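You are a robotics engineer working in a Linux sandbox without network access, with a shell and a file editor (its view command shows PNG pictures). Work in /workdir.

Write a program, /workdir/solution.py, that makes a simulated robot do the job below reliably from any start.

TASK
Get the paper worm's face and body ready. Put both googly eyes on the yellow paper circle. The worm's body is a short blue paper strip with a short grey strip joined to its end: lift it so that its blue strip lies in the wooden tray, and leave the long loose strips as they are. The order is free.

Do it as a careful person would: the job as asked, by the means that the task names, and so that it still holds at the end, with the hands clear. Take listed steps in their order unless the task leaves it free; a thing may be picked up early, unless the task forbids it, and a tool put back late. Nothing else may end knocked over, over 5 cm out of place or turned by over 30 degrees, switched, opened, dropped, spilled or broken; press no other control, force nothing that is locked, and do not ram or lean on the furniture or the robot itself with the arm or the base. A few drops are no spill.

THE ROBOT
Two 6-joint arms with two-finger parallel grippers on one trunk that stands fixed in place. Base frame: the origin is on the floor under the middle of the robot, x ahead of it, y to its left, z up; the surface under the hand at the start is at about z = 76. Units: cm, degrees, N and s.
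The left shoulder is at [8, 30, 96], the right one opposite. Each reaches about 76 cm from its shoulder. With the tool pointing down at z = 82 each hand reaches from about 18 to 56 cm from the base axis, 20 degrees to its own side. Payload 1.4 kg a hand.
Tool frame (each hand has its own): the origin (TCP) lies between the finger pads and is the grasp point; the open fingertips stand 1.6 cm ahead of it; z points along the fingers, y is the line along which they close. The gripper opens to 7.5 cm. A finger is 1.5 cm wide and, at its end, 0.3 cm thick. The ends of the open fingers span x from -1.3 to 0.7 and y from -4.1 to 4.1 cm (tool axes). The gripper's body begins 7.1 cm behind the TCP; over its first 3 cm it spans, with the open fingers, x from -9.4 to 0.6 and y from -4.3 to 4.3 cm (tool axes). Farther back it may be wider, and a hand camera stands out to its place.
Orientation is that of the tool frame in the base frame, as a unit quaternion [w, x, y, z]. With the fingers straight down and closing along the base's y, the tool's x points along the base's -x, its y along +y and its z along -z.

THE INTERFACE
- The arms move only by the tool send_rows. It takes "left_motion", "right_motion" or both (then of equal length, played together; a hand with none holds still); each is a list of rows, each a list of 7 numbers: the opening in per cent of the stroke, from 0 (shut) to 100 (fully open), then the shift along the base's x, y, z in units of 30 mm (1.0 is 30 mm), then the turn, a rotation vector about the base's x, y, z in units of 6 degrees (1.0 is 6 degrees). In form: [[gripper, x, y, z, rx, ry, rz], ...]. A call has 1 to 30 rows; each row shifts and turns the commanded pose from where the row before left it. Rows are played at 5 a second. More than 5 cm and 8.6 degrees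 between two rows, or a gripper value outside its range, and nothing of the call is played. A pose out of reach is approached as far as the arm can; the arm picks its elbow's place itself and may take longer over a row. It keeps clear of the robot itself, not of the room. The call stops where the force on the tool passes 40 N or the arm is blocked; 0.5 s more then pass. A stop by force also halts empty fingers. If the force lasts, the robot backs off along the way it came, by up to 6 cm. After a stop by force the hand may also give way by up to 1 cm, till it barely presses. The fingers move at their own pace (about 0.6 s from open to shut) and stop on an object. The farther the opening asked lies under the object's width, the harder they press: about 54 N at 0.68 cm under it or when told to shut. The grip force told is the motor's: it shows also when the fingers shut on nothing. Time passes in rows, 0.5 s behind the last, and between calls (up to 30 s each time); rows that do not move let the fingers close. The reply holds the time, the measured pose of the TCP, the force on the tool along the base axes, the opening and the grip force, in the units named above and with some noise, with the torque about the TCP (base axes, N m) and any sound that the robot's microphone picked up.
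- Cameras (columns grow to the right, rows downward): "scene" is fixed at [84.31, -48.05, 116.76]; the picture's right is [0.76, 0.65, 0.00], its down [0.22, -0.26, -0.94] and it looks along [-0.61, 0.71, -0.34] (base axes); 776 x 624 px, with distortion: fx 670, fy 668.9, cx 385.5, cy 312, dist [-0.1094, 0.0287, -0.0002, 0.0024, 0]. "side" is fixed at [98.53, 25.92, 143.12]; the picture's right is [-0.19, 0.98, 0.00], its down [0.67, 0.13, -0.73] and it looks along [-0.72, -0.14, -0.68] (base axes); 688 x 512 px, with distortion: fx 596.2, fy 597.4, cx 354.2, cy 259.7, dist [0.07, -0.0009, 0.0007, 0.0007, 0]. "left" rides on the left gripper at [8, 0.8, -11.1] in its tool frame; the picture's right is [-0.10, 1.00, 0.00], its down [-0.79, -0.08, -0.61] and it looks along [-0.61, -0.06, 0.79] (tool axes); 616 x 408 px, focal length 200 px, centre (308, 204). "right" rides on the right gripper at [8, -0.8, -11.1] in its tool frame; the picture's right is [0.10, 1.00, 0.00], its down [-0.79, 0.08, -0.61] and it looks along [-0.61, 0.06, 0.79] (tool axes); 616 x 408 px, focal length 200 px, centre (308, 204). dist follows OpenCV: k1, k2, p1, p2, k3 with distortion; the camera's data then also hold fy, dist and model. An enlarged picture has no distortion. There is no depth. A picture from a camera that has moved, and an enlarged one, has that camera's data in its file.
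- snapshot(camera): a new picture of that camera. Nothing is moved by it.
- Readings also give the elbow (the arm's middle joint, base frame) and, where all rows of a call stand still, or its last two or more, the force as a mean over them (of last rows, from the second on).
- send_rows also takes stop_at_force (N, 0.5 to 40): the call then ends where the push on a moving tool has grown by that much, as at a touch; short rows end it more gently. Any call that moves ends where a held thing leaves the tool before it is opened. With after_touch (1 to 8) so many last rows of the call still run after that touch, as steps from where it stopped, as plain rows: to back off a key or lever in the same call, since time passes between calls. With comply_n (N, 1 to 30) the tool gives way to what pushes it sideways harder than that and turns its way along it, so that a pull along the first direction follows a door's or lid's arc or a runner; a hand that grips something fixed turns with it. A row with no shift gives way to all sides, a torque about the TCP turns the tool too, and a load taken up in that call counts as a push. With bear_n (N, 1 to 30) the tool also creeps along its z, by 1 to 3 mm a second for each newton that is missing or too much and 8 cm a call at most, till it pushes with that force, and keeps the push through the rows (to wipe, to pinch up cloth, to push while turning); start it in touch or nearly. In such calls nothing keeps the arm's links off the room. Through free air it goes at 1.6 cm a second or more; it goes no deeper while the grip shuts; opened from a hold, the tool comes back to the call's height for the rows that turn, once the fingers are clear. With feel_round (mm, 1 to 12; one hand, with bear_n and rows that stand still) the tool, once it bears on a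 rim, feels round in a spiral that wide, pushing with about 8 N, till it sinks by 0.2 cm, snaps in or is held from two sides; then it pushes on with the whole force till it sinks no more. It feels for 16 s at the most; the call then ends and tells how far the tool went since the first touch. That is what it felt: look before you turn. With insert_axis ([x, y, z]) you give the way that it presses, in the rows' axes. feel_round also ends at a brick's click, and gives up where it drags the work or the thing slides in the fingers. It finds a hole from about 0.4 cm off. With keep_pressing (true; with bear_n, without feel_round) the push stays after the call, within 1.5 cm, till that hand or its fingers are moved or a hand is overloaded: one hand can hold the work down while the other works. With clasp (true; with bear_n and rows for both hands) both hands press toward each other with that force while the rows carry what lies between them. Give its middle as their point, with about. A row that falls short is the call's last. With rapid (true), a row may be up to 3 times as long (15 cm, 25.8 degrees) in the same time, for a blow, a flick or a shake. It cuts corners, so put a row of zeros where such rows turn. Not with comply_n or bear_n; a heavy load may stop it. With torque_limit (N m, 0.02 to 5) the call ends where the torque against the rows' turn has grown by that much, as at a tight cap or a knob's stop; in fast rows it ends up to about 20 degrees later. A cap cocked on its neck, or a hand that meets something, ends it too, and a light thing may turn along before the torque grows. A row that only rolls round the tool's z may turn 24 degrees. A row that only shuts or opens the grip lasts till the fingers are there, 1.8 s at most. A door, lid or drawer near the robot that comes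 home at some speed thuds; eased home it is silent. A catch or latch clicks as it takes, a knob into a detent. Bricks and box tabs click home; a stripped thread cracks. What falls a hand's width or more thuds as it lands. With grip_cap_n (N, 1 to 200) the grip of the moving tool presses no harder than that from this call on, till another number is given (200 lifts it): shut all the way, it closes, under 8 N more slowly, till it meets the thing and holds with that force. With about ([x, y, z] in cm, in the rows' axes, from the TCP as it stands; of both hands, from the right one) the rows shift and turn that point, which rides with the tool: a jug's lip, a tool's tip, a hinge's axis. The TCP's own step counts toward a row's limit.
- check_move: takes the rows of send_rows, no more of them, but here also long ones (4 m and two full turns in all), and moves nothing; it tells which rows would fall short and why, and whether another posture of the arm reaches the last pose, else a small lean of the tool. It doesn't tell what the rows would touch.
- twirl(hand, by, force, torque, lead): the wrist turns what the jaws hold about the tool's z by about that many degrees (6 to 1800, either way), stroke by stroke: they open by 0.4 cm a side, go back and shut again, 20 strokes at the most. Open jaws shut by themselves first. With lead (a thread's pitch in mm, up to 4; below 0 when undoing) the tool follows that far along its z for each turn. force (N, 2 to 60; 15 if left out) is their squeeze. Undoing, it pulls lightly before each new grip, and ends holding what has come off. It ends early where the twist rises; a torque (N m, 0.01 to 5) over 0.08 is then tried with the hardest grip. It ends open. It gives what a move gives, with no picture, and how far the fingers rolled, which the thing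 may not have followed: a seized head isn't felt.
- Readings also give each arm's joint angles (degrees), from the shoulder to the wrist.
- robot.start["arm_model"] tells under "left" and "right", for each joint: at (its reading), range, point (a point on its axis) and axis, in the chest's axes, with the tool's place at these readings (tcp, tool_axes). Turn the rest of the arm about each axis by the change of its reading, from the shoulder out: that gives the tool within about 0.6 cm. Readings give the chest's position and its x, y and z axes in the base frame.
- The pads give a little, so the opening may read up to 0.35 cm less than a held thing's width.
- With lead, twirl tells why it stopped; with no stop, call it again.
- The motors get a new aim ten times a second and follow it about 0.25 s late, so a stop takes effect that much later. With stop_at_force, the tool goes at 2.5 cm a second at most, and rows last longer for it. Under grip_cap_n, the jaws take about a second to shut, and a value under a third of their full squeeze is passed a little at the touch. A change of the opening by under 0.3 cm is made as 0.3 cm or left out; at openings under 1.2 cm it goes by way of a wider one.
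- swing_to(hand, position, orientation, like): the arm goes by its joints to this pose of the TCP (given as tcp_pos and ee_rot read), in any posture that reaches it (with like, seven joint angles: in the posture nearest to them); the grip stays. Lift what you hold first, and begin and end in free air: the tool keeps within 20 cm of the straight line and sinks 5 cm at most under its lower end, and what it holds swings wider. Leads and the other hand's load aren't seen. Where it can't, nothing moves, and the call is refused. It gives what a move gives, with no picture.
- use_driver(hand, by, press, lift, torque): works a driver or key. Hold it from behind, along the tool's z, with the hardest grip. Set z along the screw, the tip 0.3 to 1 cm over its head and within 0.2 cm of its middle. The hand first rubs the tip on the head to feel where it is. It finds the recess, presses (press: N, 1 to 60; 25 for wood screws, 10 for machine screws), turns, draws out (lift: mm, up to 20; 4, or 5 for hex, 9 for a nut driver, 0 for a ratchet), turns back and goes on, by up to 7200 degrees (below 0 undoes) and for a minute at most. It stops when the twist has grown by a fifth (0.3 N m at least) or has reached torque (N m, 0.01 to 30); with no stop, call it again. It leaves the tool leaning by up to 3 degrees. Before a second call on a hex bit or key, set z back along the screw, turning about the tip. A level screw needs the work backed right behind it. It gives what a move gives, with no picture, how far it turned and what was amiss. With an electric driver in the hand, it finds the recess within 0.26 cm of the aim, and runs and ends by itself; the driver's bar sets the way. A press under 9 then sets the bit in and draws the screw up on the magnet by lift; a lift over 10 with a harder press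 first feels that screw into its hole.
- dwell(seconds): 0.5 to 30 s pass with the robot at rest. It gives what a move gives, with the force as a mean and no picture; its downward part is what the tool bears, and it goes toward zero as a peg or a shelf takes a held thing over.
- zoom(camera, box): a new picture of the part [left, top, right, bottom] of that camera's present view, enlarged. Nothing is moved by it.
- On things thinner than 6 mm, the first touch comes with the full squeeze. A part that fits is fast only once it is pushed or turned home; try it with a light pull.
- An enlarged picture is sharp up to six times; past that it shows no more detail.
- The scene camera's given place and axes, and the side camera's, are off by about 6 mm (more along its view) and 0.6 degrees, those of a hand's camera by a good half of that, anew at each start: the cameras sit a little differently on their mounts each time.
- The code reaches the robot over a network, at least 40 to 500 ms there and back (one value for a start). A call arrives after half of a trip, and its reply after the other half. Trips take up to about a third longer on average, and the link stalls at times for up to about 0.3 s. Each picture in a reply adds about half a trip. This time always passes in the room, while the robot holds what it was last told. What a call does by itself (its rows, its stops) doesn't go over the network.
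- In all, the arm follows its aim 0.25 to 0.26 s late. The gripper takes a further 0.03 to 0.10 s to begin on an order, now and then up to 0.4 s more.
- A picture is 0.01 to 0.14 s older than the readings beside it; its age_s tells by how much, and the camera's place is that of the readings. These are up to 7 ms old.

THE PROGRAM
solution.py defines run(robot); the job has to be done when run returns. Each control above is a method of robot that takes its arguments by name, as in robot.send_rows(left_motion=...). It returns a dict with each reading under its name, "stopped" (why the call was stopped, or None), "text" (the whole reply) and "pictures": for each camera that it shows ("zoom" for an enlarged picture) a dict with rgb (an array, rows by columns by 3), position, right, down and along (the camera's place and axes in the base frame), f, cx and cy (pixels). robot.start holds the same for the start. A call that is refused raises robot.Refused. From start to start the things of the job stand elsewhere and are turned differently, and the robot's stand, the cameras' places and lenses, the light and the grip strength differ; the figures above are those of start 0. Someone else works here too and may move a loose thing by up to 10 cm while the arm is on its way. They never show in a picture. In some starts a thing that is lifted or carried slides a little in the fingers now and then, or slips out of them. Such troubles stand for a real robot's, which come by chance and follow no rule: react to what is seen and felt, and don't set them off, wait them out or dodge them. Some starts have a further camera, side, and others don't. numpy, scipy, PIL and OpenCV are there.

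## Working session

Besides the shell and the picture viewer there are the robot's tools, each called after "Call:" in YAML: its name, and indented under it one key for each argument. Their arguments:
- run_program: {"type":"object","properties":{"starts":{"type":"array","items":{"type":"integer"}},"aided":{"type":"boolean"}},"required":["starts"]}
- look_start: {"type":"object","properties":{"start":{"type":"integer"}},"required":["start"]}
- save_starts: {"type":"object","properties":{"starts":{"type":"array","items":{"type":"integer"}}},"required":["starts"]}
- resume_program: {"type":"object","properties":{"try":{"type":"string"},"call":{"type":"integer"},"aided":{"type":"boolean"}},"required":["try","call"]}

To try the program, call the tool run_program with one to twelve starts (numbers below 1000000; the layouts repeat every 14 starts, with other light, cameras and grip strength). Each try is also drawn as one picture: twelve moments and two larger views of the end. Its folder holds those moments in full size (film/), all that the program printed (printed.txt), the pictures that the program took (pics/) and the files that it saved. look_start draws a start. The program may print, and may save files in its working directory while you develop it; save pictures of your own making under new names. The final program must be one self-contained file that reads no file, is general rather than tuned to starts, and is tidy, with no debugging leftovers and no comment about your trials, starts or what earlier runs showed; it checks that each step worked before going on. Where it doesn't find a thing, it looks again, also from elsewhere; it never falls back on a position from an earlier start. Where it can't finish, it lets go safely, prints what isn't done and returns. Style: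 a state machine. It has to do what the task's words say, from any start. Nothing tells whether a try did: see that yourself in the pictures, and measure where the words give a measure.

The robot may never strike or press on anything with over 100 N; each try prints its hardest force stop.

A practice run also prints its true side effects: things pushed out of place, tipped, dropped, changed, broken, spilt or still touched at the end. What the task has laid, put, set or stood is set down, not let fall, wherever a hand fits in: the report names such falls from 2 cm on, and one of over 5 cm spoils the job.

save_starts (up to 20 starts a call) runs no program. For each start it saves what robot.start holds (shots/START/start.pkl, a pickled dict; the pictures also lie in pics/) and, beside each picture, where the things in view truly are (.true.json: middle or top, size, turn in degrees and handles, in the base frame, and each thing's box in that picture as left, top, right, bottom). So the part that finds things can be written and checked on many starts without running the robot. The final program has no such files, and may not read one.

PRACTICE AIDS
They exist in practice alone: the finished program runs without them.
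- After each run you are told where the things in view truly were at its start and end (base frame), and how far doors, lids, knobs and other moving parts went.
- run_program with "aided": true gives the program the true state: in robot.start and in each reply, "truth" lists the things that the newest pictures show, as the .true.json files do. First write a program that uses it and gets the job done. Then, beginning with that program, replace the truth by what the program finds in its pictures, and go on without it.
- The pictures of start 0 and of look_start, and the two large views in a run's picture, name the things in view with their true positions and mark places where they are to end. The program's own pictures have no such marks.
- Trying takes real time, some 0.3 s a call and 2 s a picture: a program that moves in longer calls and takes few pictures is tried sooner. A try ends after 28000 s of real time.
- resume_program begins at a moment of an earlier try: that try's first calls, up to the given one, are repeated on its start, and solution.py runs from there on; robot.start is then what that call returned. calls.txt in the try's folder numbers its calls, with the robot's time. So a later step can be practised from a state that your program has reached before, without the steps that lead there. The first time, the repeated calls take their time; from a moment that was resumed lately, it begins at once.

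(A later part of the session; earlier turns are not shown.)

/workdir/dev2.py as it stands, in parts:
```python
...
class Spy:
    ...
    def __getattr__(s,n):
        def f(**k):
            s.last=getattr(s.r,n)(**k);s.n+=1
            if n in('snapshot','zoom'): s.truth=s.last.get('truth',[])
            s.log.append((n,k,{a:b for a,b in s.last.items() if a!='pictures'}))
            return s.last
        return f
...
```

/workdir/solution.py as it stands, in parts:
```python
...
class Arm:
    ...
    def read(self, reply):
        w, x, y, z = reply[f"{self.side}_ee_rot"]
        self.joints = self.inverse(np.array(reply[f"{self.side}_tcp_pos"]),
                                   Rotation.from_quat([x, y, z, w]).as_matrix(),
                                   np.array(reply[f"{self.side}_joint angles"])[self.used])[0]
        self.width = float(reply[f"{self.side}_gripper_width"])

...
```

```bash
cd /workdir && cat src/f_plan.py src/g_job.py
```

```text
# ---------------------------------------------------------------- planning

def hand_outline(position, axes, opening):
    """Points on the outside of the fingers and of the hand's camera."""
    fingers = [[x, side * (opening / 2 + 0.3 + 0.37 * back), FINGER_REACH - back]
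               for back in np.arange(0.0, 7.4, 0.4) for side in (-1, 1)
               for x in np.linspace(0.7, -1.0 - 1.1 * back, 7)]
    camera = list(itertools.product((6.0, 10.5), (-3.0, 3.0), (-13.5, -8.5)))
    return position + np.array(fingers + camera) @ axes.T


def clearance(position, axes, opening, tray=None, eyes=()):
    """The least gap between the hand and the robot's platform, the tray's walls and these eyes."""
    points = hand_outline(position, axes, opening)
    gaps = [np.maximum(points[:, 0] - PLATFORM_FRONT_X, points[:, 2] - PLATFORM_TOP_Z) - 1.5]
    if tray is not None:
        beside_wall = np.abs(beyond_tray(points, tray) + TRAY_WALL / 2) - TRAY_WALL / 2
        gaps.append(np.maximum(beside_wall, points[:, 2] - TRAY_RIM_Z))
    for eye in eyes:
        beside_eye = np.linalg.norm(points[:, :2] - eye, axis=1) - EYE_RADIUS
        gaps.append(np.maximum(beside_eye, 2 * (points[:, 2] - TABLE_Z - EYE_HEIGHT)))
    return float(np.min(gaps))


def cheapest(options, is_feasible, complaint):
    """The first feasible one of (cost, ...) options, without its cost."""
    for _, *option in sorted(options, key=lambda entry: entry[0]):
        if is_feasible(*option):
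            return option
    raise Setback(complaint)


def viewpoint(arm, points, orientations):
    """A hand pose from which its camera sees as many of the points as it can past the fingers."""
    options = []
    for rank, axes in enumerate(orientations):
        camera_turn = axes @ arm.camera_axes
        for distance in np.arange(16.0, 42.0, 3.0):
            camera = points.mean(axis=0) - distance * camera_turn @ [0.0, -0.44, 0.9]
            position = camera - axes @ arm.camera_position
            local = (points - camera) @ camera_turn
            column, row = local[:, :2].T / np.maximum(local[:, 2], 0.1)
            seen = (abs(column) < 1.4) & (row > -0.95) \
                & (row < -0.18 + 0.9 * np.maximum(abs(column) - 0.3, 0))
            if position[2] >= TRAVEL_Z - 1:
                options.append((12 * (1 - seen.mean()) + rank / 12 + distance / 15, position, axes))
    return cheapest(options, lambda *pose: clearance(*pose, arm.opening) > 1 and arm.reaches(*pose),
                    "no place to look from is within reach")


def overhead_orientations(arm, spot, change=0):
    """Orientations to look down from, the most upright first; `change` swings them round."""
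    radial = heading_of(spot[:2] - arm.base) + (0, 25, -25)[change % 3]
    return [hand_axes(radial + turn, lean) for lean in (-10, 0, 12, 24, 34)
            for turn in (0, -35, 35, -70, 70)]


class Pinch:
    """A way to take the blue strip by its faces, one finger slid under its arched edge."""

    ALONG = 3.3
    START, END, HELD = 2.6, 0.4, 1.2

    def __init__(self, arm, side, skew):
        self.arm, self.side = arm, side
        self.turn = -side * (90 - skew)

    def axes(self, body, lean=50):
        return hand_axes(body[2] + self.turn, lean, self.side * 90)

    def pose(self, body, outside, height=TABLE_Z, lean=50, pitch=0.0):
        """The open lower fingertip at this height, so far outside the strip's middle line."""
        pitched = turn_matrix(at_height(np.radians(pitch) * direction(body[2] - 90), 0.0))
        axes = pitched @ self.axes(body, lean)
        along = self.ALONG - outside / np.tan(np.radians(abs(self.turn)))
        tip = at_height(to_table([along, self.side * outside], body), height)
        return tip - axes @ [0.0, self.side * (STRIP_OPENING / 2 + 0.3), FINGER_REACH], axes

    def lifted(self, body):
        return self.pose(body, self.END, TRAY_RIM_Z + 1.3, 45, 3.0)

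    def carried(self, goal):
        return self.pose(goal, self.HELD, TRAY_RIM_Z + 1.9, 40, 6.0)

    def laid(self, goal, tray):
        for height in TRAY_FLOOR_Z + np.arange(0.5, 2.5, 0.1):
            pose = self.pose(goal, self.HELD, height, 40, 12.0)
            if clearance(*pose, STRIP_OPENING, tray) > 0.15:
                break
        return pose

    def plan_lay(self, body, tray):
        """The diagonal of the tray to lay the strip on, such that the grey strip trails behind."""
        tail = to_table([STRIP_HALF[0] + 2.5, 15.0], body)
        options = []
        for slant in (-27, 27, 153, 207):
            goal = np.array([*tray[:2], tray[2] + slant])
            trailing = heading_of(tail - to_table([STRIP_HALF[0] - 1.5, 0.0], goal))
            options.append((abs(wrap(goal[2] + GREY_ANGLE - trailing)), goal))

        def is_feasible(goal):
            return all(self.arm.reaches(*pose) and clearance(*pose, STRIP_OPENING) > 0
                       for pose in (self.carried(goal), self.laid(goal, tray)))

        return cheapest(options, is_feasible, "the tray can't be reached with the body")[0]


def plan_pinch(arms, body, tray):
    def is_feasible(pinch):
        poses = [pinch.pose(body, Pinch.START), pinch.pose(body, Pinch.END - 0.6), pinch.lifted(body)]
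        if not all(clearance(*pose, STRIP_OPENING, tray) > 0.4 and pinch.arm.reaches(*pose)
                   for pose in poses):
            return False
        try:
            pinch.plan_lay(body, tray)
        except Setback:
            return False
        return True

    options = [(3 * rank + 3 * (side < 0) + abs(skew - 28) / 15, Pinch(arm, side, skew))
               for (rank, arm), side, skew in itertools.product(
                   enumerate(arms), (1, -1), (0, 15, 30, 40, 50, 60))]
    return cheapest(options, is_feasible, "the body can't be reached")[0]


def upright_pose(spot, height, heading, lean):
    """Both fingertips on a surface, one on each side of a spot."""
    axes = hand_axes(heading, lean)
    return at_height(spot, height) - axes @ [0.012 * lean, 0.0, FINGER_REACH], axes


def twist_cost(arm, spot, heading):
    return abs(wrap(heading - heading_of(spot[:2] - arm.base))) / 45


def reaches_from_above(arm, position, axes):
    return arm.reaches(position, axes) and arm.reaches(at_height(position, TRAVEL_Z), axes)


def plan_press(arms, strip, goal, tray):
    """An arm, an opening, and poses that press on the strip where it lies and where it is to go."""
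    grips = [(turn, opening) for turn in (90, -90) for opening in (4.5, 3.0)]
    grips += [(turn, 1.3) for turn in range(-180, 180, 30)]
    options = []
    for along, (turn, opening), lean in itertools.product(np.arange(-7.5, 6, 1.5), grips, (0, 15)):
        spots = np.array([to_table([along, 0.0], pose) for pose in (strip.pose, goal)])
        heights = surface_height(spots, tray)
        if abs(along) + opening / 2 > STRIP_HALF[0] - 0.8 or heights.min() < surface_height(goal, tray):
            continue
        poses = [upright_pose(spot, heights[0], pose[2] + turn, lean)
                 for spot, pose in zip(spots, (strip.pose, goal))]
        gap = min(clearance(*pose, opening, tray) for pose in poses)
        if gap > 0.25 and heights[0] == heights[1]:
            cost = abs(along + 1.5) / 4 - opening / 2 + lean / 15 - 3 * min(gap, 1.0)
            options += [(cost + 3 * rank + twist_cost(arm, spots[0], strip.pose[2] + turn) / 3,
                         arm, opening, poses) for rank, arm in enumerate(arms)]
    return cheapest(options, lambda arm, _, poses: all(reaches_from_above(arm, *p) for p in poses),
                    "there is no room to press on the body")


def plan_upright(arm, spot, lean, opening, tray, eyes):
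    """The heading in which the fingers best fit round a spot, and what it costs."""
    options = []
    for heading in range(-180, 180, 10):
        pose = upright_pose(spot, surface_height(spot, tray), heading, lean)
        gap = clearance(*pose, opening, tray, eyes)
        cost = twist_cost(arm, spot, heading) + 8 * max(0.9 - gap, 0.0)
        if gap > 0.0:
            options.append((cost, cost, pose))
    return cheapest(options, lambda _, pose: reaches_from_above(arm, *pose), "no room for the fingers")


def spot_for_eye(arm, circle, others):
    """The first eye goes to the circle's near side, the second opposite the first."""
    for other in others:
        offset = np.linalg.norm(circle - other)
        if offset < CIRCLE_RADIUS:
            return circle + np.clip(2.2 - offset, 0.8, 1.75) * direction(heading_of(circle - other))
    return circle - 1.1 * direction(heading_of(circle - arm.base))


def plan_eye(arms, eye, others, circle, tray):
    """The arm, lean and opening with which an eye is best taken to the circle."""
    options = []
    for (rank, arm), lean, opening in itertools.product(
            enumerate(arms), (0, 10, 20, 30), (EYE_OPENING, 2.4)):
        handicap = 4 * rank + lean / 10 + 2 * (EYE_OPENING - opening)
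        if options and handicap > min(option[0] for option in options):
            continue
        try:
            cost, pose = plan_upright(arm, eye, lean, opening, tray, others)
            cost += plan_upright(arm, spot_for_eye(arm, circle, others), lean, 2.4, tray, others)[0]
        except Setback:
            continue
        options.append((cost + handicap, arm, lean, opening, pose))
    return cheapest(options, lambda *_: True, "an eye can't be reached")


# ---------------------------------------------------------------- the job

class Job:
    """The state machine: each state is a method that returns the next state."""

    MOST_TRIES = {"body": 14, "eyes": 22}
    SEARCH_SPOTS = [(36, 8), (36, 30), (54, 14), (36, -14), (54, 34), (54, -8), (66, 14), (26, 14)]

    def __init__(self, robot):
        self.robot = robot
        self.scene = Scene(robot)
        self.arms = list(self.scene.arms.values())
        self.parked = set()
        self.task = "body"
        self.done = set()
        self.tries = collections.Counter()
        self.pinch = self.eye = self.eye_lean = None

    def run(self):
        state = self.begin
        while state is not None:
            try:
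                state = state()
            except (Setback, self.robot.Refused) as setback:
                print(f"Setback in {state.__name__}: {setback}")
                state = {self.recover: self.choose, self.finish: None}.get(state, self.recover)
        for task, words in (("body", "the body's blue strip is not seen to lie in the tray"),
                            ("eyes", "the eyes are not both seen to lie on the circle")):
            if task not in self.done:
                print(f"Not done: {words}.")

    # ---- steps that several states share

    def park(self, arm):
        if arm.side not in self.parked:
            arm.travel(np.array([27.0, 1.25 * arm.base[1], TABLE_Z + 23]), hand_axes())
            self.parked.add(arm.side)

    def use(self, arm):
        for other in self.arms:
            if other is not arm:
                self.park(other)
        self.arm = arm
        self.parked.discard(arm.side)

    def look(self):
        return self.scene.look(self.arm.side)

    def look_at(self, points, orientations=()):
        """Takes a picture of these points, with whichever hand can get there."""
        for arm in self.arms:
            try:
                pose = viewpoint(arm, points, [*orientations, *overhead_orientations(
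                    arm, points.mean(axis=0), self.tries[self.task, "missed"])])
            except Setback:
                continue
            self.use(arm)
            arm.opening = EYE_OPENING
            arm.travel(*pose)
            return self.look()
        raise Setback("no place to look from is within reach")

    def look_at_tray(self):
        return self.look_at(at_height(tray_corners(self.scene.tray, -1.0), TRAY_RIM_Z))

    def fixed_views(self):
        return (self.scene.look(camera) for camera in self.scene.fixed_cameras)

    def confirm(self, name, view):
        """Whether the tray or circle is seen now, in this view or else by a fixed camera."""
        return any(name in each.confirmed for each in itertools.chain([view], self.fixed_views()))

    def note(self, view):
        """Notes the loose things in a view, and names all that it shows."""
        if self.scene.tray is None:
            return view.confirmed
        seen = self.scene.note_eyes(view)
        found = {"body"} if self.scene.note_body(view) else set()
        return view.confirmed | found | ({"eyes"} if seen and len(self.scene.eyes) == 2 else set())

    def search(self, *names):
        """Looks over the table, from one place after another, till these things have been seen."""
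        self.tries[self.task, "missed"] += 1
        missing = set(names)
        squares = (ring(np.array(spot, float), 11.0) for spot in self.SEARCH_SPOTS)
        for view in itertools.chain(self.fixed_views(), map(self.look_at, squares)):
            missing -= self.note(view)
            if not missing:
                return
        self.tries[self.task] += 4
        raise Setback(f"not found: {', '.join(sorted(missing))}")

    # ---- states

    def begin(self):
        pictures = self.robot.start["pictures"]
        views = [self.scene.take_in(camera, pictures[camera])
                 for camera in self.scene.fixed_cameras + ["right", "left"]]
        for view in views:
            self.note(view)
        self.use(self.arms[0])
        return self.choose

    def choose(self):
        """Stays with the task in hand till it is seen to be done or its tries are used up."""
        for task in (self.task, "body", "eyes"):
            if task not in self.done and self.tries[task] < self.MOST_TRIES[task]:
                self.task = task
                self.tries[task] += 1
                return self.inspect_body if task == "body" else self.inspect_face
        return self.finish

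    def inspect_body(self):
        scene = self.scene
        if scene.tray is None:
            self.search("tray")
        view = self.look_at_tray()
        if "tray" not in view.confirmed:
            self.search("tray")
            return self.choose
        if scene.body is None:
            self.search("body")
        if not scene.note_body(view):
            if scene.body.on_table:
                return self.pinch_body
            if not scene.note_body(self.look_at(scene.body.surroundings(2.5))):
                self.search("body")
                return self.choose
        overhang = beyond_tray(scene.body.edge, scene.tray) + TRAY_WALL
        if overhang.max() < (0.2 if self.tries["slides"] < 2 else TRAY_WALL):
            self.done.add("body")
            return self.choose
        return self.slide_body if np.mean(overhang < 0) > 0.3 else self.pinch_body

    def pinch_body(self):
        """Slides one finger under the blue strip's arch, pinches it and lifts it."""
        scene = self.scene
        self.done.clear()
        pinch = plan_pinch(self.arms, scene.body.pose, scene.tray)
        view = self.look_at(scene.body.surroundings(1.0), [pinch.axes(scene.body.pose)])
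        body = scene.note_body(view) or scene.body.followed(view)
        if body is None:
            self.search("body")
            return self.choose
        pinch = self.pinch = plan_pinch(self.arms, body.pose, scene.tray)
        arm = pinch.arm
        self.use(arm)
        arm.opening = STRIP_OPENING
        position, axes = pinch.pose(body.pose, Pinch.START)
        arm.travel(position + 3 * UP, axes)
        now = body.followed(self.look())
        if now is None or np.linalg.norm(now.pose[:2] - body.pose[:2]) > 1.2:
            raise Setback("the body is not where it was")
        if abs(arm.touch_down(position, axes)) > 0.9:
            raise Setback("the finger didn't come down on the table")
        arm.learn_height(position[2])
        scene.body = body = body.followed(self.look()) or body
        position, axes = pinch.pose(body.pose, Pinch.END)
        arm.move(position + 0.05 * UP, axes, pace=0.5, press=0.0)
        arm.set_opening(0.0, grip_cap_n=GRIP_FORCE)
        arm.move(*pinch.lifted(body.pose), pace=1.0)
        if arm.width < PAPER_WIDTH:
            raise Setback("the fingers hold no paper")
        return self.lay_body

    def lay_body(self):
        """Carries the body low over the rim and sets it down from corner to corner."""
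        scene, arm, pinch = self.scene, self.arm, self.pinch
        for _ in range(3):
            tray = scene.tray
            goal = pinch.plan_lay(scene.body.pose, tray)
            arm.move(*pinch.carried(goal), pace=1.5)
            self.confirm("tray", self.look())
            if np.abs(tray_corners(scene.tray) - tray_corners(tray)).max() < 0.8:
                break
        goal[:2] = scene.tray[:2]
        if arm.width < PAPER_WIDTH:
            raise Setback("the body has slipped out")
        arm.settle(*pinch.laid(goal, scene.tray), within=0.2, pace=0.6)
        scene.body = Strip.resting(goal, scene.tray)
        self.tries["slides"] = 0
        self.release(STRIP_OPENING)
        return self.choose

    def slide_body(self):
        """Presses on a strip that lies partly on the rim and draws it to the tray's middle."""
        scene = self.scene
        self.done.clear()
        self.tries["slides"] += 1
        body, tray = scene.body, scene.tray
        slant = wrap(body.pose[2] - tray[2], 180)
        goal = np.array([*tray[:2], body.pose[2] - slant + np.copysign(
            np.clip(abs(slant), 18, 27), slant)])
        try:
            arm, opening, (start, end) = plan_press(self.arms, body, goal, tray)
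        except Setback:
            return self.pinch_body
        self.use(arm)
        arm.opening = opening
        arm.travel(start[0] + 3 * UP, start[1])
        if arm.touch_down(*start) > 0.9:
            raise Setback("the fingers didn't come down on the tray's floor")
        arm.drag(*end)
        scene.body = Strip.resting(goal, tray)
        arm.rise(arm.pose()[0][2] + 1.5, pace=0.5)
        return self.choose

    def inspect_face(self):
        scene = self.scene
        missing = [name for name in ("tray", "circle") if name not in scene.estimate]
        if missing or len(scene.eyes) < 2:
            self.search(*missing, "eyes")
        view = self.look_at(np.vstack([ring(scene.circle, CIRCLE_RADIUS + 1)]
                                      + [ring(eye, 1.5) for eye in scene.eyes]))
        seen = scene.note_eyes(view)
        if "circle" not in view.confirmed:
            self.search("circle")
            return self.choose
        offsets = [np.linalg.norm(eye - scene.circle) for eye in scene.eyes]
        on_circle = [offset < CIRCLE_RADIUS - EYE_RADIUS - 0.05 for offset in offsets]
        if on_circle == [True, True] and len(seen) == 2:
            self.done.add("eyes")
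            return self.choose
        if all(on_circle):
            self.search("eyes")
            return self.choose
        if not self.confirm("tray", view):
            self.look_at_tray()
        in_the_way = [offset < 0.45 or (offset < CIRCLE_RADIUS + 1 and not placed)
                      for offset, placed in zip(offsets, on_circle)]
        self.eye = scene.eyes[max(range(len(offsets)),
                                  key=lambda i: (in_the_way[i], not on_circle[i], -offsets[i]))]
        return self.grasp_eye

    def other_eyes(self):
        return [eye for eye in self.scene.eyes if np.linalg.norm(eye - self.eye) > 1.0]

    def aim_at_eye(self):
        """Looks again, and gives how far the eye lies from where it was thought to be."""
        seen = self.scene.note_eyes(self.look())
        eye = min(seen, key=lambda place: np.linalg.norm(place - self.eye), default=None)
        if eye is None or np.linalg.norm(eye - self.eye) > 1.2:
            raise Setback("the eye is not where it was")
        shift, self.eye = at_height(eye - self.eye, 0.0), eye
        return shift

    def grasp_eye(self):
        """Sets the fingertips on the table on both sides of the eye, and lifts it a little."""
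        scene = self.scene
        self.done.clear()
        arm, self.eye_lean, opening, (position, axes) = plan_eye(
            self.arms, self.eye, self.other_eyes(), scene.circle, scene.tray)
        self.use(arm)
        arm.opening = opening
        arm.travel(position + 4 * UP, axes)
        position = position + self.aim_at_eye()
        for _ in range(3):
            height = arm.touch_down(position, axes)
            if abs(height) > 0.9:
                raise Setback("the fingers didn't come down beside the eye")
            arm.learn_height(position[2])
            position = position + self.aim_at_eye()
            across, along, _ = np.abs((arm.pose()[0] - position) @ axes)
            if across < 0.22 and along < min(0.5, opening / 2 - EYE_RADIUS - 0.15):
                break
            arm.move(arm.pose()[0] + 0.8 * UP, axes, pace=0.6)
        else:
            raise Setback("the fingers don't come to stand round the eye")
        scene.eyes = self.other_eyes()
        arm.set_opening(0.0, grip_cap_n=GRIP_FORCE)
        arm.move(position + 1.4 * UP, axes, pace=0.6)
        self.check_eye_held()
        return self.place_eye

    def check_eye_held(self):
        if not EYE_RADIUS < self.arm.width < 2.5 * EYE_RADIUS:
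            raise Setback("the fingers hold no eye")

    def place_eye(self):
        """Carries the eye just above the table and sets it down on the circle."""
        scene, arm = self.scene, self.arm
        for _ in range(4):
            circle = scene.circle
            spot = spot_for_eye(arm, circle, scene.eyes)
            position, axes = plan_upright(arm, spot, self.eye_lean, 2.4, scene.tray, scene.eyes)[1]
            self.carry(position + 1.4 * UP, axes)
            self.check_eye_held()
            view = self.look()
            if "circle" in view.confirmed or not view.sample(view.yellow, ring(circle, 2.0)).any():
                if not self.confirm("circle", view):
                    raise Setback("the circle is not where it was")
            shift = at_height(scene.circle - circle, 0.0)
            if np.linalg.norm(shift) < 0.4:
                break
        arm.touch_down(position + shift, axes)
        self.check_eye_held()
        scene.eyes = scene.eyes + [spot]
        self.release(2.4)
        return self.choose

    def carry(self, position, axes):
        """Goes straight to a pose, or over the rim if the tray is in the way."""
        arm, tray = self.arm, self.scene.tray
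        start, start_axes = arm.pose()
        turn = turn_between(start_axes, axes)
        if min(clearance(start + share * (position - start), turn_matrix(share * turn) @ start_axes,
                         2.0, tray) for share in np.linspace(0.1, 0.9, 9)) < 0.5:
            height = TRAY_RIM_Z + FINGER_REACH + 1.0
            arm.rise(height, pace=1.0)
            arm.move(at_height(position, height), axes, pace=1.5)
        arm.move(position, axes, pace=1.5)

    def release(self, opening):
        """Opens the fingers and draws them back along themselves."""
        arm = self.arm
        arm.set_opening(opening)
        position, axes = arm.pose()
        arm.move(position - 2.5 * axes[:, 2], axes, pace=0.6)

    def recover(self):
        """Sets down whatever is held, and takes the hand up to look again."""
        arm, tray = self.arm, self.scene.tray
        if arm.opening == 0.0:
            position, axes = arm.pose()
            if arm.width >= PAPER_WIDTH:
                tip = position + FINGER_REACH * axes[:, 2]
                room = tip[2] - surface_height(tip, tray) - (1.4 if self.task == "body" else 0.15)
                drop = 0.0
                while drop < room and clearance(position - drop * UP, axes, 2.4, tray) > 0.3:
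                    drop += 0.1
                arm.settle(position - drop * UP, axes, within=0.2, pace=0.6)
            self.release(2.4)
        arm.rise(TRAVEL_Z, pace=1.5)
        if self.task == "body":
            for view in self.fixed_views():
                self.note(view)
        return self.choose

    def finish(self):
        for arm in self.arms:
            arm.opening = max(arm.opening, EYE_OPENING)
            self.park(arm)


def run(robot):
    Job(robot).run()
```

```bash
cd /workdir && python - <<'E'
s=open('dev2.py').read()
s=s.replace("""            s.last=getattr(s.r,n)(**k);s.n+=1
            if n in('snapshot','zoom'): s.truth=s.last.get('truth',[])
            s.log.append((n,k,{a:b for a,b in s.last.items() if a!='pictures'}))
            return s.last""","""            r=getattr(s.r,n)(**k);s.n+=1
            if 't' in r: s.last=r
            if n in('snapshot','zoom'): s.truth=r.get('truth',[])
            s.log.append((n,k,{a:b for a,b in r.items() if a!='pictures'}))
            return r""")
open('dev2.py','w').write(s)
E
cat src/*.py dev2.py > solution.py && python -c "import solution"
```

```text
(no output)
```

Call:
run_program:
  starts: [1,9]
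  aided: true

```text
start 1: the program ran to its end; ended at 196 s after 132 calls; force stops 0; side effects: none; picture: runs/012_start1/film.png
truly, at the start (base frame, cm): googly eye middle [29.0, 2.0, 76.2], turned -90.0 degrees; paper circle middle [38.0, -2.0, 76.0], its own corners [[36.1, -0.1, 76.0], [36.1, -3.9, 76.0], [39.9, -3.9, 76.0], [39.9, -0.1, 76.0]], 100% lying open; googly eye middle [29.0, -6.0, 76.2], turned -90.0 degrees; folded paper strip middle [59.4, 11.8, 76.4], its own corners [[48.7, 9.1, 76.0], [63.9, 11.1, 76.2], [67.1, 14.5, 76.3], [48.6, 11.8, 76.1]], 94% lying open; wooden tray top [37.1, 18.4, 76.5], turned -3.0 degrees; wooden tray middle [37.1, 18.4, 77.2], turned -3.0 degrees; glue cap middle [59.0, -22.0, 83.4], turned -90.0 degrees; glue stick middle [59.0, -22.0, 80.3], turned -90.0 degrees; glue stick knob middle [59.0, -22.0, 76.6], turned to -0.0 degrees (shut 0.0, open 360.0); paper strip middle [63.7, -4.6, 76.1], its own corners [[73.0, 7.2, 76.1], [52.8, -14.6, 76.1], [54.6, -16.4, 76.1], [74.8, 5.5, 76.1]], 100% lying open; pen cap middle [49.7, 45.5, 76.6], turned -171.0 degrees; paper strip middle [63.8, 25.9, 76.1], its own corners [[78.7, 24.6, 76.2], [49.4, 29.6, 76.2], [48.9, 26.9, 76.1], [78.2, 22.1, 76.1]], 100% lying open; paper strip middle [64.1, 26.8, 76.1], its own corners [[79.0, 27.8, 76.3], [49.3, 28.1, 76.1], [49.3, 25.5, 76.1], [79.0, 25.6, 76.2]], 100% lying open; folded paper strip middle [66.0, 18.8, 76.5], its own corners [[65.7, 27.1, 76.3], [63.8, 10.9, 76.2], [66.8, 14.5, 76.3], [69.1, 29.4, 76.1]], 94% lying open
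truly, at the end (base frame, cm): googly eye middle [36.6, -1.3, 76.2], turned -91.0 degrees; paper circle middle [37.3, -2.5, 76.0], its own corners [[35.4, -0.5, 76.0], [35.3, -4.4, 76.0], [39.1, -4.4, 76.0], [39.2, -0.6, 76.0]], 100% lying open; googly eye middle [37.8, -2.8, 76.2], turned -80.0 degrees; folded paper strip middle [38.2, 18.0, 77.3], its own corners [[27.8, 21.4, 76.5], [41.9, 15.1, 76.6], [46.1, 16.1, 78.2], [29.1, 23.8, 76.6]], 95% lying open; wooden tray top [37.1, 18.4, 76.5], turned -3.0 degrees; wooden tray middle [37.1, 18.4, 77.2], turned -3.0 degrees; paper slip middle [51.5, -42.0, 76.0], its own corners [[47.4, -37.0, 76.0], [48.2, -47.5, 76.0], [55.5, -47.0, 76.0], [54.8, -36.5, 76.0]], 100% lying open; pen cap middle [49.7, 45.5, 76.6], turned -171.0 degrees; folded paper strip middle [47.3, 20.4, 77.9], its own corners [[51.0, 27.5, 77.2], [41.7, 15.1, 76.5], [45.9, 16.3, 78.1], [55.0, 27.6, 76.1]], 94% lying open; felt pen middle [48.8, 50.9, 76.6], turned -171.0 degrees; glue cap middle [59.0, -22.0, 83.4], turned -90.0 degrees; glue stick middle [59.0, -22.0, 80.3], turned -90.0 degrees; peg's sprung half middle [59.2, 48.4, 77.1], turned to -0.0 degrees (shut 0.0, open 14.0); clothes peg middle [59.0, 49.0, 76.4], turned -70.0 degrees; glue stick knob middle [59.0, -22.0, 76.6], turned to -0.0 degrees (shut 0.0, open 360.0); mixing dish middle [65.0, -42.0, 77.1], turned -90.0 degrees
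truly, parts that move: glue stick knob turns from 0 (shut) to 360 (open) degrees: -0 at the start, -0 to -0 on the way, -0 at the end; peg's sprung half turns from 0 (shut) to 14 (open) degrees: -0 at the start, -0 to -0 on the way, -0 at the end
  touch left dz 0.16 xy [-0.16  0.17] at [28.88 -5.99 77.6 ]
111 165.7   look left ['circle'] eyes [[-0.8, 1.0, 0.2], [-8.7, -3.8, 0.2]] C err [0.07 0.18]
            eyes seen [array([-0.85,  1.07]), array([-8.92, -3.92])]
112 168.8   opening 0.0 -> 1.4 14.5
113 170.6 PLACE_EYE
115 173.2   look left ['circle'] eyes [[-0.8, 1.0, 0.2], [0.5, -0.9, 1.6]] C err [0.06 0.18]
122 181.2   touch left dz 0.30 xy [-0.21  0.14] at [38.29 -2.68 77.6 ]
123 183.0   opening 2.4 -> 2.4 0.0
124 185.1 INSPECT_FACE
128 188.5   look left ['circle'] eyes [[-0.7, 1.2, 0.2], [0.5, -0.3, 0.2]] C err [0.48 0.46]
            eyes seen [array([-0.72,  1.15]), array([ 0.46, -0.39])]
128 188.5 INSPECT_BODY
130 191.5   look left ['circle', 'tray'] strip [[-9.4, 2.5, 76.5], [5.0, -3.0, 76.6], [9.1, -1.8, 78.2], [-8.3, 5.0, 76.6]] z77.3 0.95
            body seen [ 36.87  18.99 -23.17] in tray [-0.15  0.18] -20 joint z 78.0 over -0.36
130 191.5 FINISH
cpu 6 done {'body', 'eyes'} {'body': 5, 'slides': 0, 'eyes': 3}
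                                                                                                                                                                                                                                                                                                                                                                                                                                                                                                                                                                                                                                                                                                                                                                                                                                                                                                                                                                                                                                                                                                                                                                                                                                                                                                                                                                                                                                                                                                                                                            .

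start 9: the program ran to its end; ended at 243 s after 144 calls; force stops 0; side effects: none; picture: runs/012_start9/film.png
truly, at the start (base frame, cm): googly eye middle [24.0, 17.0, 76.2], turned -90.0 degrees; paper circle middle [33.0, 13.0, 76.0], its own corners [[31.1, 14.9, 76.0], [31.1, 11.1, 76.0], [34.9, 11.1, 76.0], [34.9, 14.9, 76.0]], 100% lying open; googly eye middle [24.0, 9.0, 76.2], turned -90.0 degrees; folded paper strip middle [54.4, 26.8, 76.4], its own corners [[43.7, 24.1, 76.0], [58.9, 26.1, 76.2], [62.1, 29.5, 76.3], [43.6, 26.8, 76.1]], 94% lying open; wooden tray top [32.9, 28.4, 76.5], turned -84.0 degrees; wooden tray middle [32.9, 28.4, 77.2], turned -84.0 degrees; glue cap middle [54.0, -7.0, 83.4], turned -90.0 degrees; glue stick middle [54.0, -7.0, 80.3], turned -90.0 degrees; glue stick knob middle [54.0, -7.0, 76.6], turned to -0.0 degrees (shut 0.0, open 360.0); paper strip middle [58.7, 10.4, 76.1], its own corners [[68.0, 22.2, 76.1], [47.8, 0.4, 76.1], [49.6, -1.4, 76.1], [69.8, 20.5, 76.1]], 100% lying open; paper slip middle [46.5, -27.0, 76.0], its own corners [[42.4, -22.0, 76.0], [43.2, -32.5, 76.0], [50.6, -32.0, 76.0], [49.8, -21.5, 76.0]], 100% lying open; paper strip middle [63.6, 8.4, 76.1], its own corners [[71.6, 21.1, 76.3], [53.6, -2.6, 76.2], [55.6, -4.2, 76.1], [73.7, 19.4, 76.0]], 100% lying open; pen cap middle [44.7, 60.5, 76.6], turned -171.0 degrees; jar cap middle [66.3, 6.4, 79.4], turned -90.0 degrees; jar cap middle [67.1, 3.4, 79.4], turned -90.0 degrees; paper strip middle [58.8, 40.9, 76.1], its own corners [[73.7, 39.6, 76.2], [44.4, 44.6, 76.2], [44.0, 41.9, 76.1], [73.2, 37.1, 76.1]], 100% lying open
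truly, at the end (base frame, cm): googly eye middle [33.4, 12.0, 76.2], turned -37.0 degrees; paper circle middle [32.5, 12.2, 76.0], its own corners [[30.6, 14.1, 76.0], [30.6, 10.3, 76.0], [34.4, 10.3, 76.0], [34.4, 14.1, 76.0]], 100% lying open; googly eye middle [31.5, 13.0, 76.2], turned -40.0 degrees; folded paper strip middle [36.2, 26.8, 79.5], its own corners [[28.4, 34.1, 76.5], [39.0, 20.6, 79.1], [42.5, 22.6, 81.3], [30.7, 35.7, 76.7]], 92% lying open; wooden tray middle [32.9, 28.4, 77.2], turned -84.0 degrees; folded paper strip middle [44.4, 26.1, 79.1], its own corners [[50.3, 30.9, 76.3], [38.9, 20.4, 79.0], [42.4, 22.7, 81.0], [53.6, 31.4, 78.6]], 39% lying open; wooden disc middle [48.0, -38.0, 76.3], turned -90.0 degrees; paper slip middle [46.5, -27.0, 76.0], its own corners [[42.4, -22.0, 76.0], [43.2, -32.5, 76.0], [50.6, -32.0, 76.0], [49.8, -21.5, 76.0]], 100% lying open; wooden disc middle [56.5, -39.5, 76.3], turned -50.0 degrees; pen cap middle [44.7, 60.5, 76.6], turned -171.0 degrees; paper strip middle [58.8, 40.9, 76.1], its own corners [[73.7, 39.6, 76.2], [44.4, 44.6, 76.2], [44.0, 41.9, 76.1], [73.2, 37.1, 76.1]], 100% lying open; paper strip middle [59.1, 41.8, 76.1], its own corners [[74.0, 42.8, 76.3], [44.3, 43.1, 76.1], [44.3, 40.5, 76.1], [74.0, 40.6, 76.2]], 100% lying open; paper strip middle [59.2, 44.6, 76.0], its own corners [[74.1, 45.7, 76.1], [44.3, 45.9, 76.1], [44.3, 43.3, 76.1], [74.0, 43.1, 76.1]], 100% lying open; paper strip middle [59.2, 47.2, 76.1], its own corners [[74.0, 48.1, 76.1], [44.3, 48.5, 76.2], [44.3, 46.0, 76.2], [74.1, 45.9, 76.1]], 100% lying open; paper strip middle [58.6, 48.2, 76.1], its own corners [[73.0, 51.2, 76.1], [43.7, 47.5, 76.1], [44.2, 44.9, 76.3], [73.6, 48.6, 76.0]], 100% lying open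; mixing dish middle [60.0, -27.0, 77.1], turned -90.0 degrees
truly, parts that move: glue stick knob turns from 0 (shut) to 360 (open) degrees: -0 at the start, -0 to -0 on the way, -0 at the end
'circle', 'tray'] eyes [[-8.7, 4.4, 0.2], [-1.0, 0.8, 0.2]] C err [-0.09  0.22]
            eyes seen [array([-8.91,  4.32]), array([-1.22,  0.64])]
127 214.2   touch left dz -0.12 xy [ 0.01 -0.05] at [23.7  17.14 77.6 ]
128 214.2   look left ['circle', 'tray'] eyes [[-8.7, 4.4, 0.2], [-1.0, 0.8, 0.2]] C err [-0.11  0.16]
            eyes seen [array([-8.96,  4.43]), array([-1.21,  0.72])]
129 217.2   opening 0.0 -> 1.4 13.3
130 219.1 PLACE_EYE
134 226.7   look left ['circle'] eyes [[1.0, -0.4, 1.6], [-1.0, 0.8, 0.2]] C err [-0.11  0.13]
137 231.3   touch left dz 0.24 xy [-0.04  0.08] at [33.28 12.32 77.6 ]
138 233.2   opening 2.4 -> 2.39 0.0
139 235.6 INSPECT_FACE
142 238.2   look left ['circle'] eyes [[0.9, -0.2, 0.2], [-1.0, 0.8, 0.2]] C err [0.07 0.51]
            eyes seen [array([-1.11,  0.86]), array([ 0.9 , -0.27])]
142 238.2 FINISH
Not done: the body's blue strip is not seen to lie in the tray.
cpu 11 done {'eyes'} {'body': 16, 'slides': 0, ('body', 'missed'): 3, 'eyes': 3}
                                                                                                                                                                                                                                                                                                                                                                                                                                                                                                                                                                                                                                                                                                                                                                                                                                                                                                                                                                                                                                                                                                                                                                                                                                                    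                                                                                                                                                                                                                                                                                                        .
```

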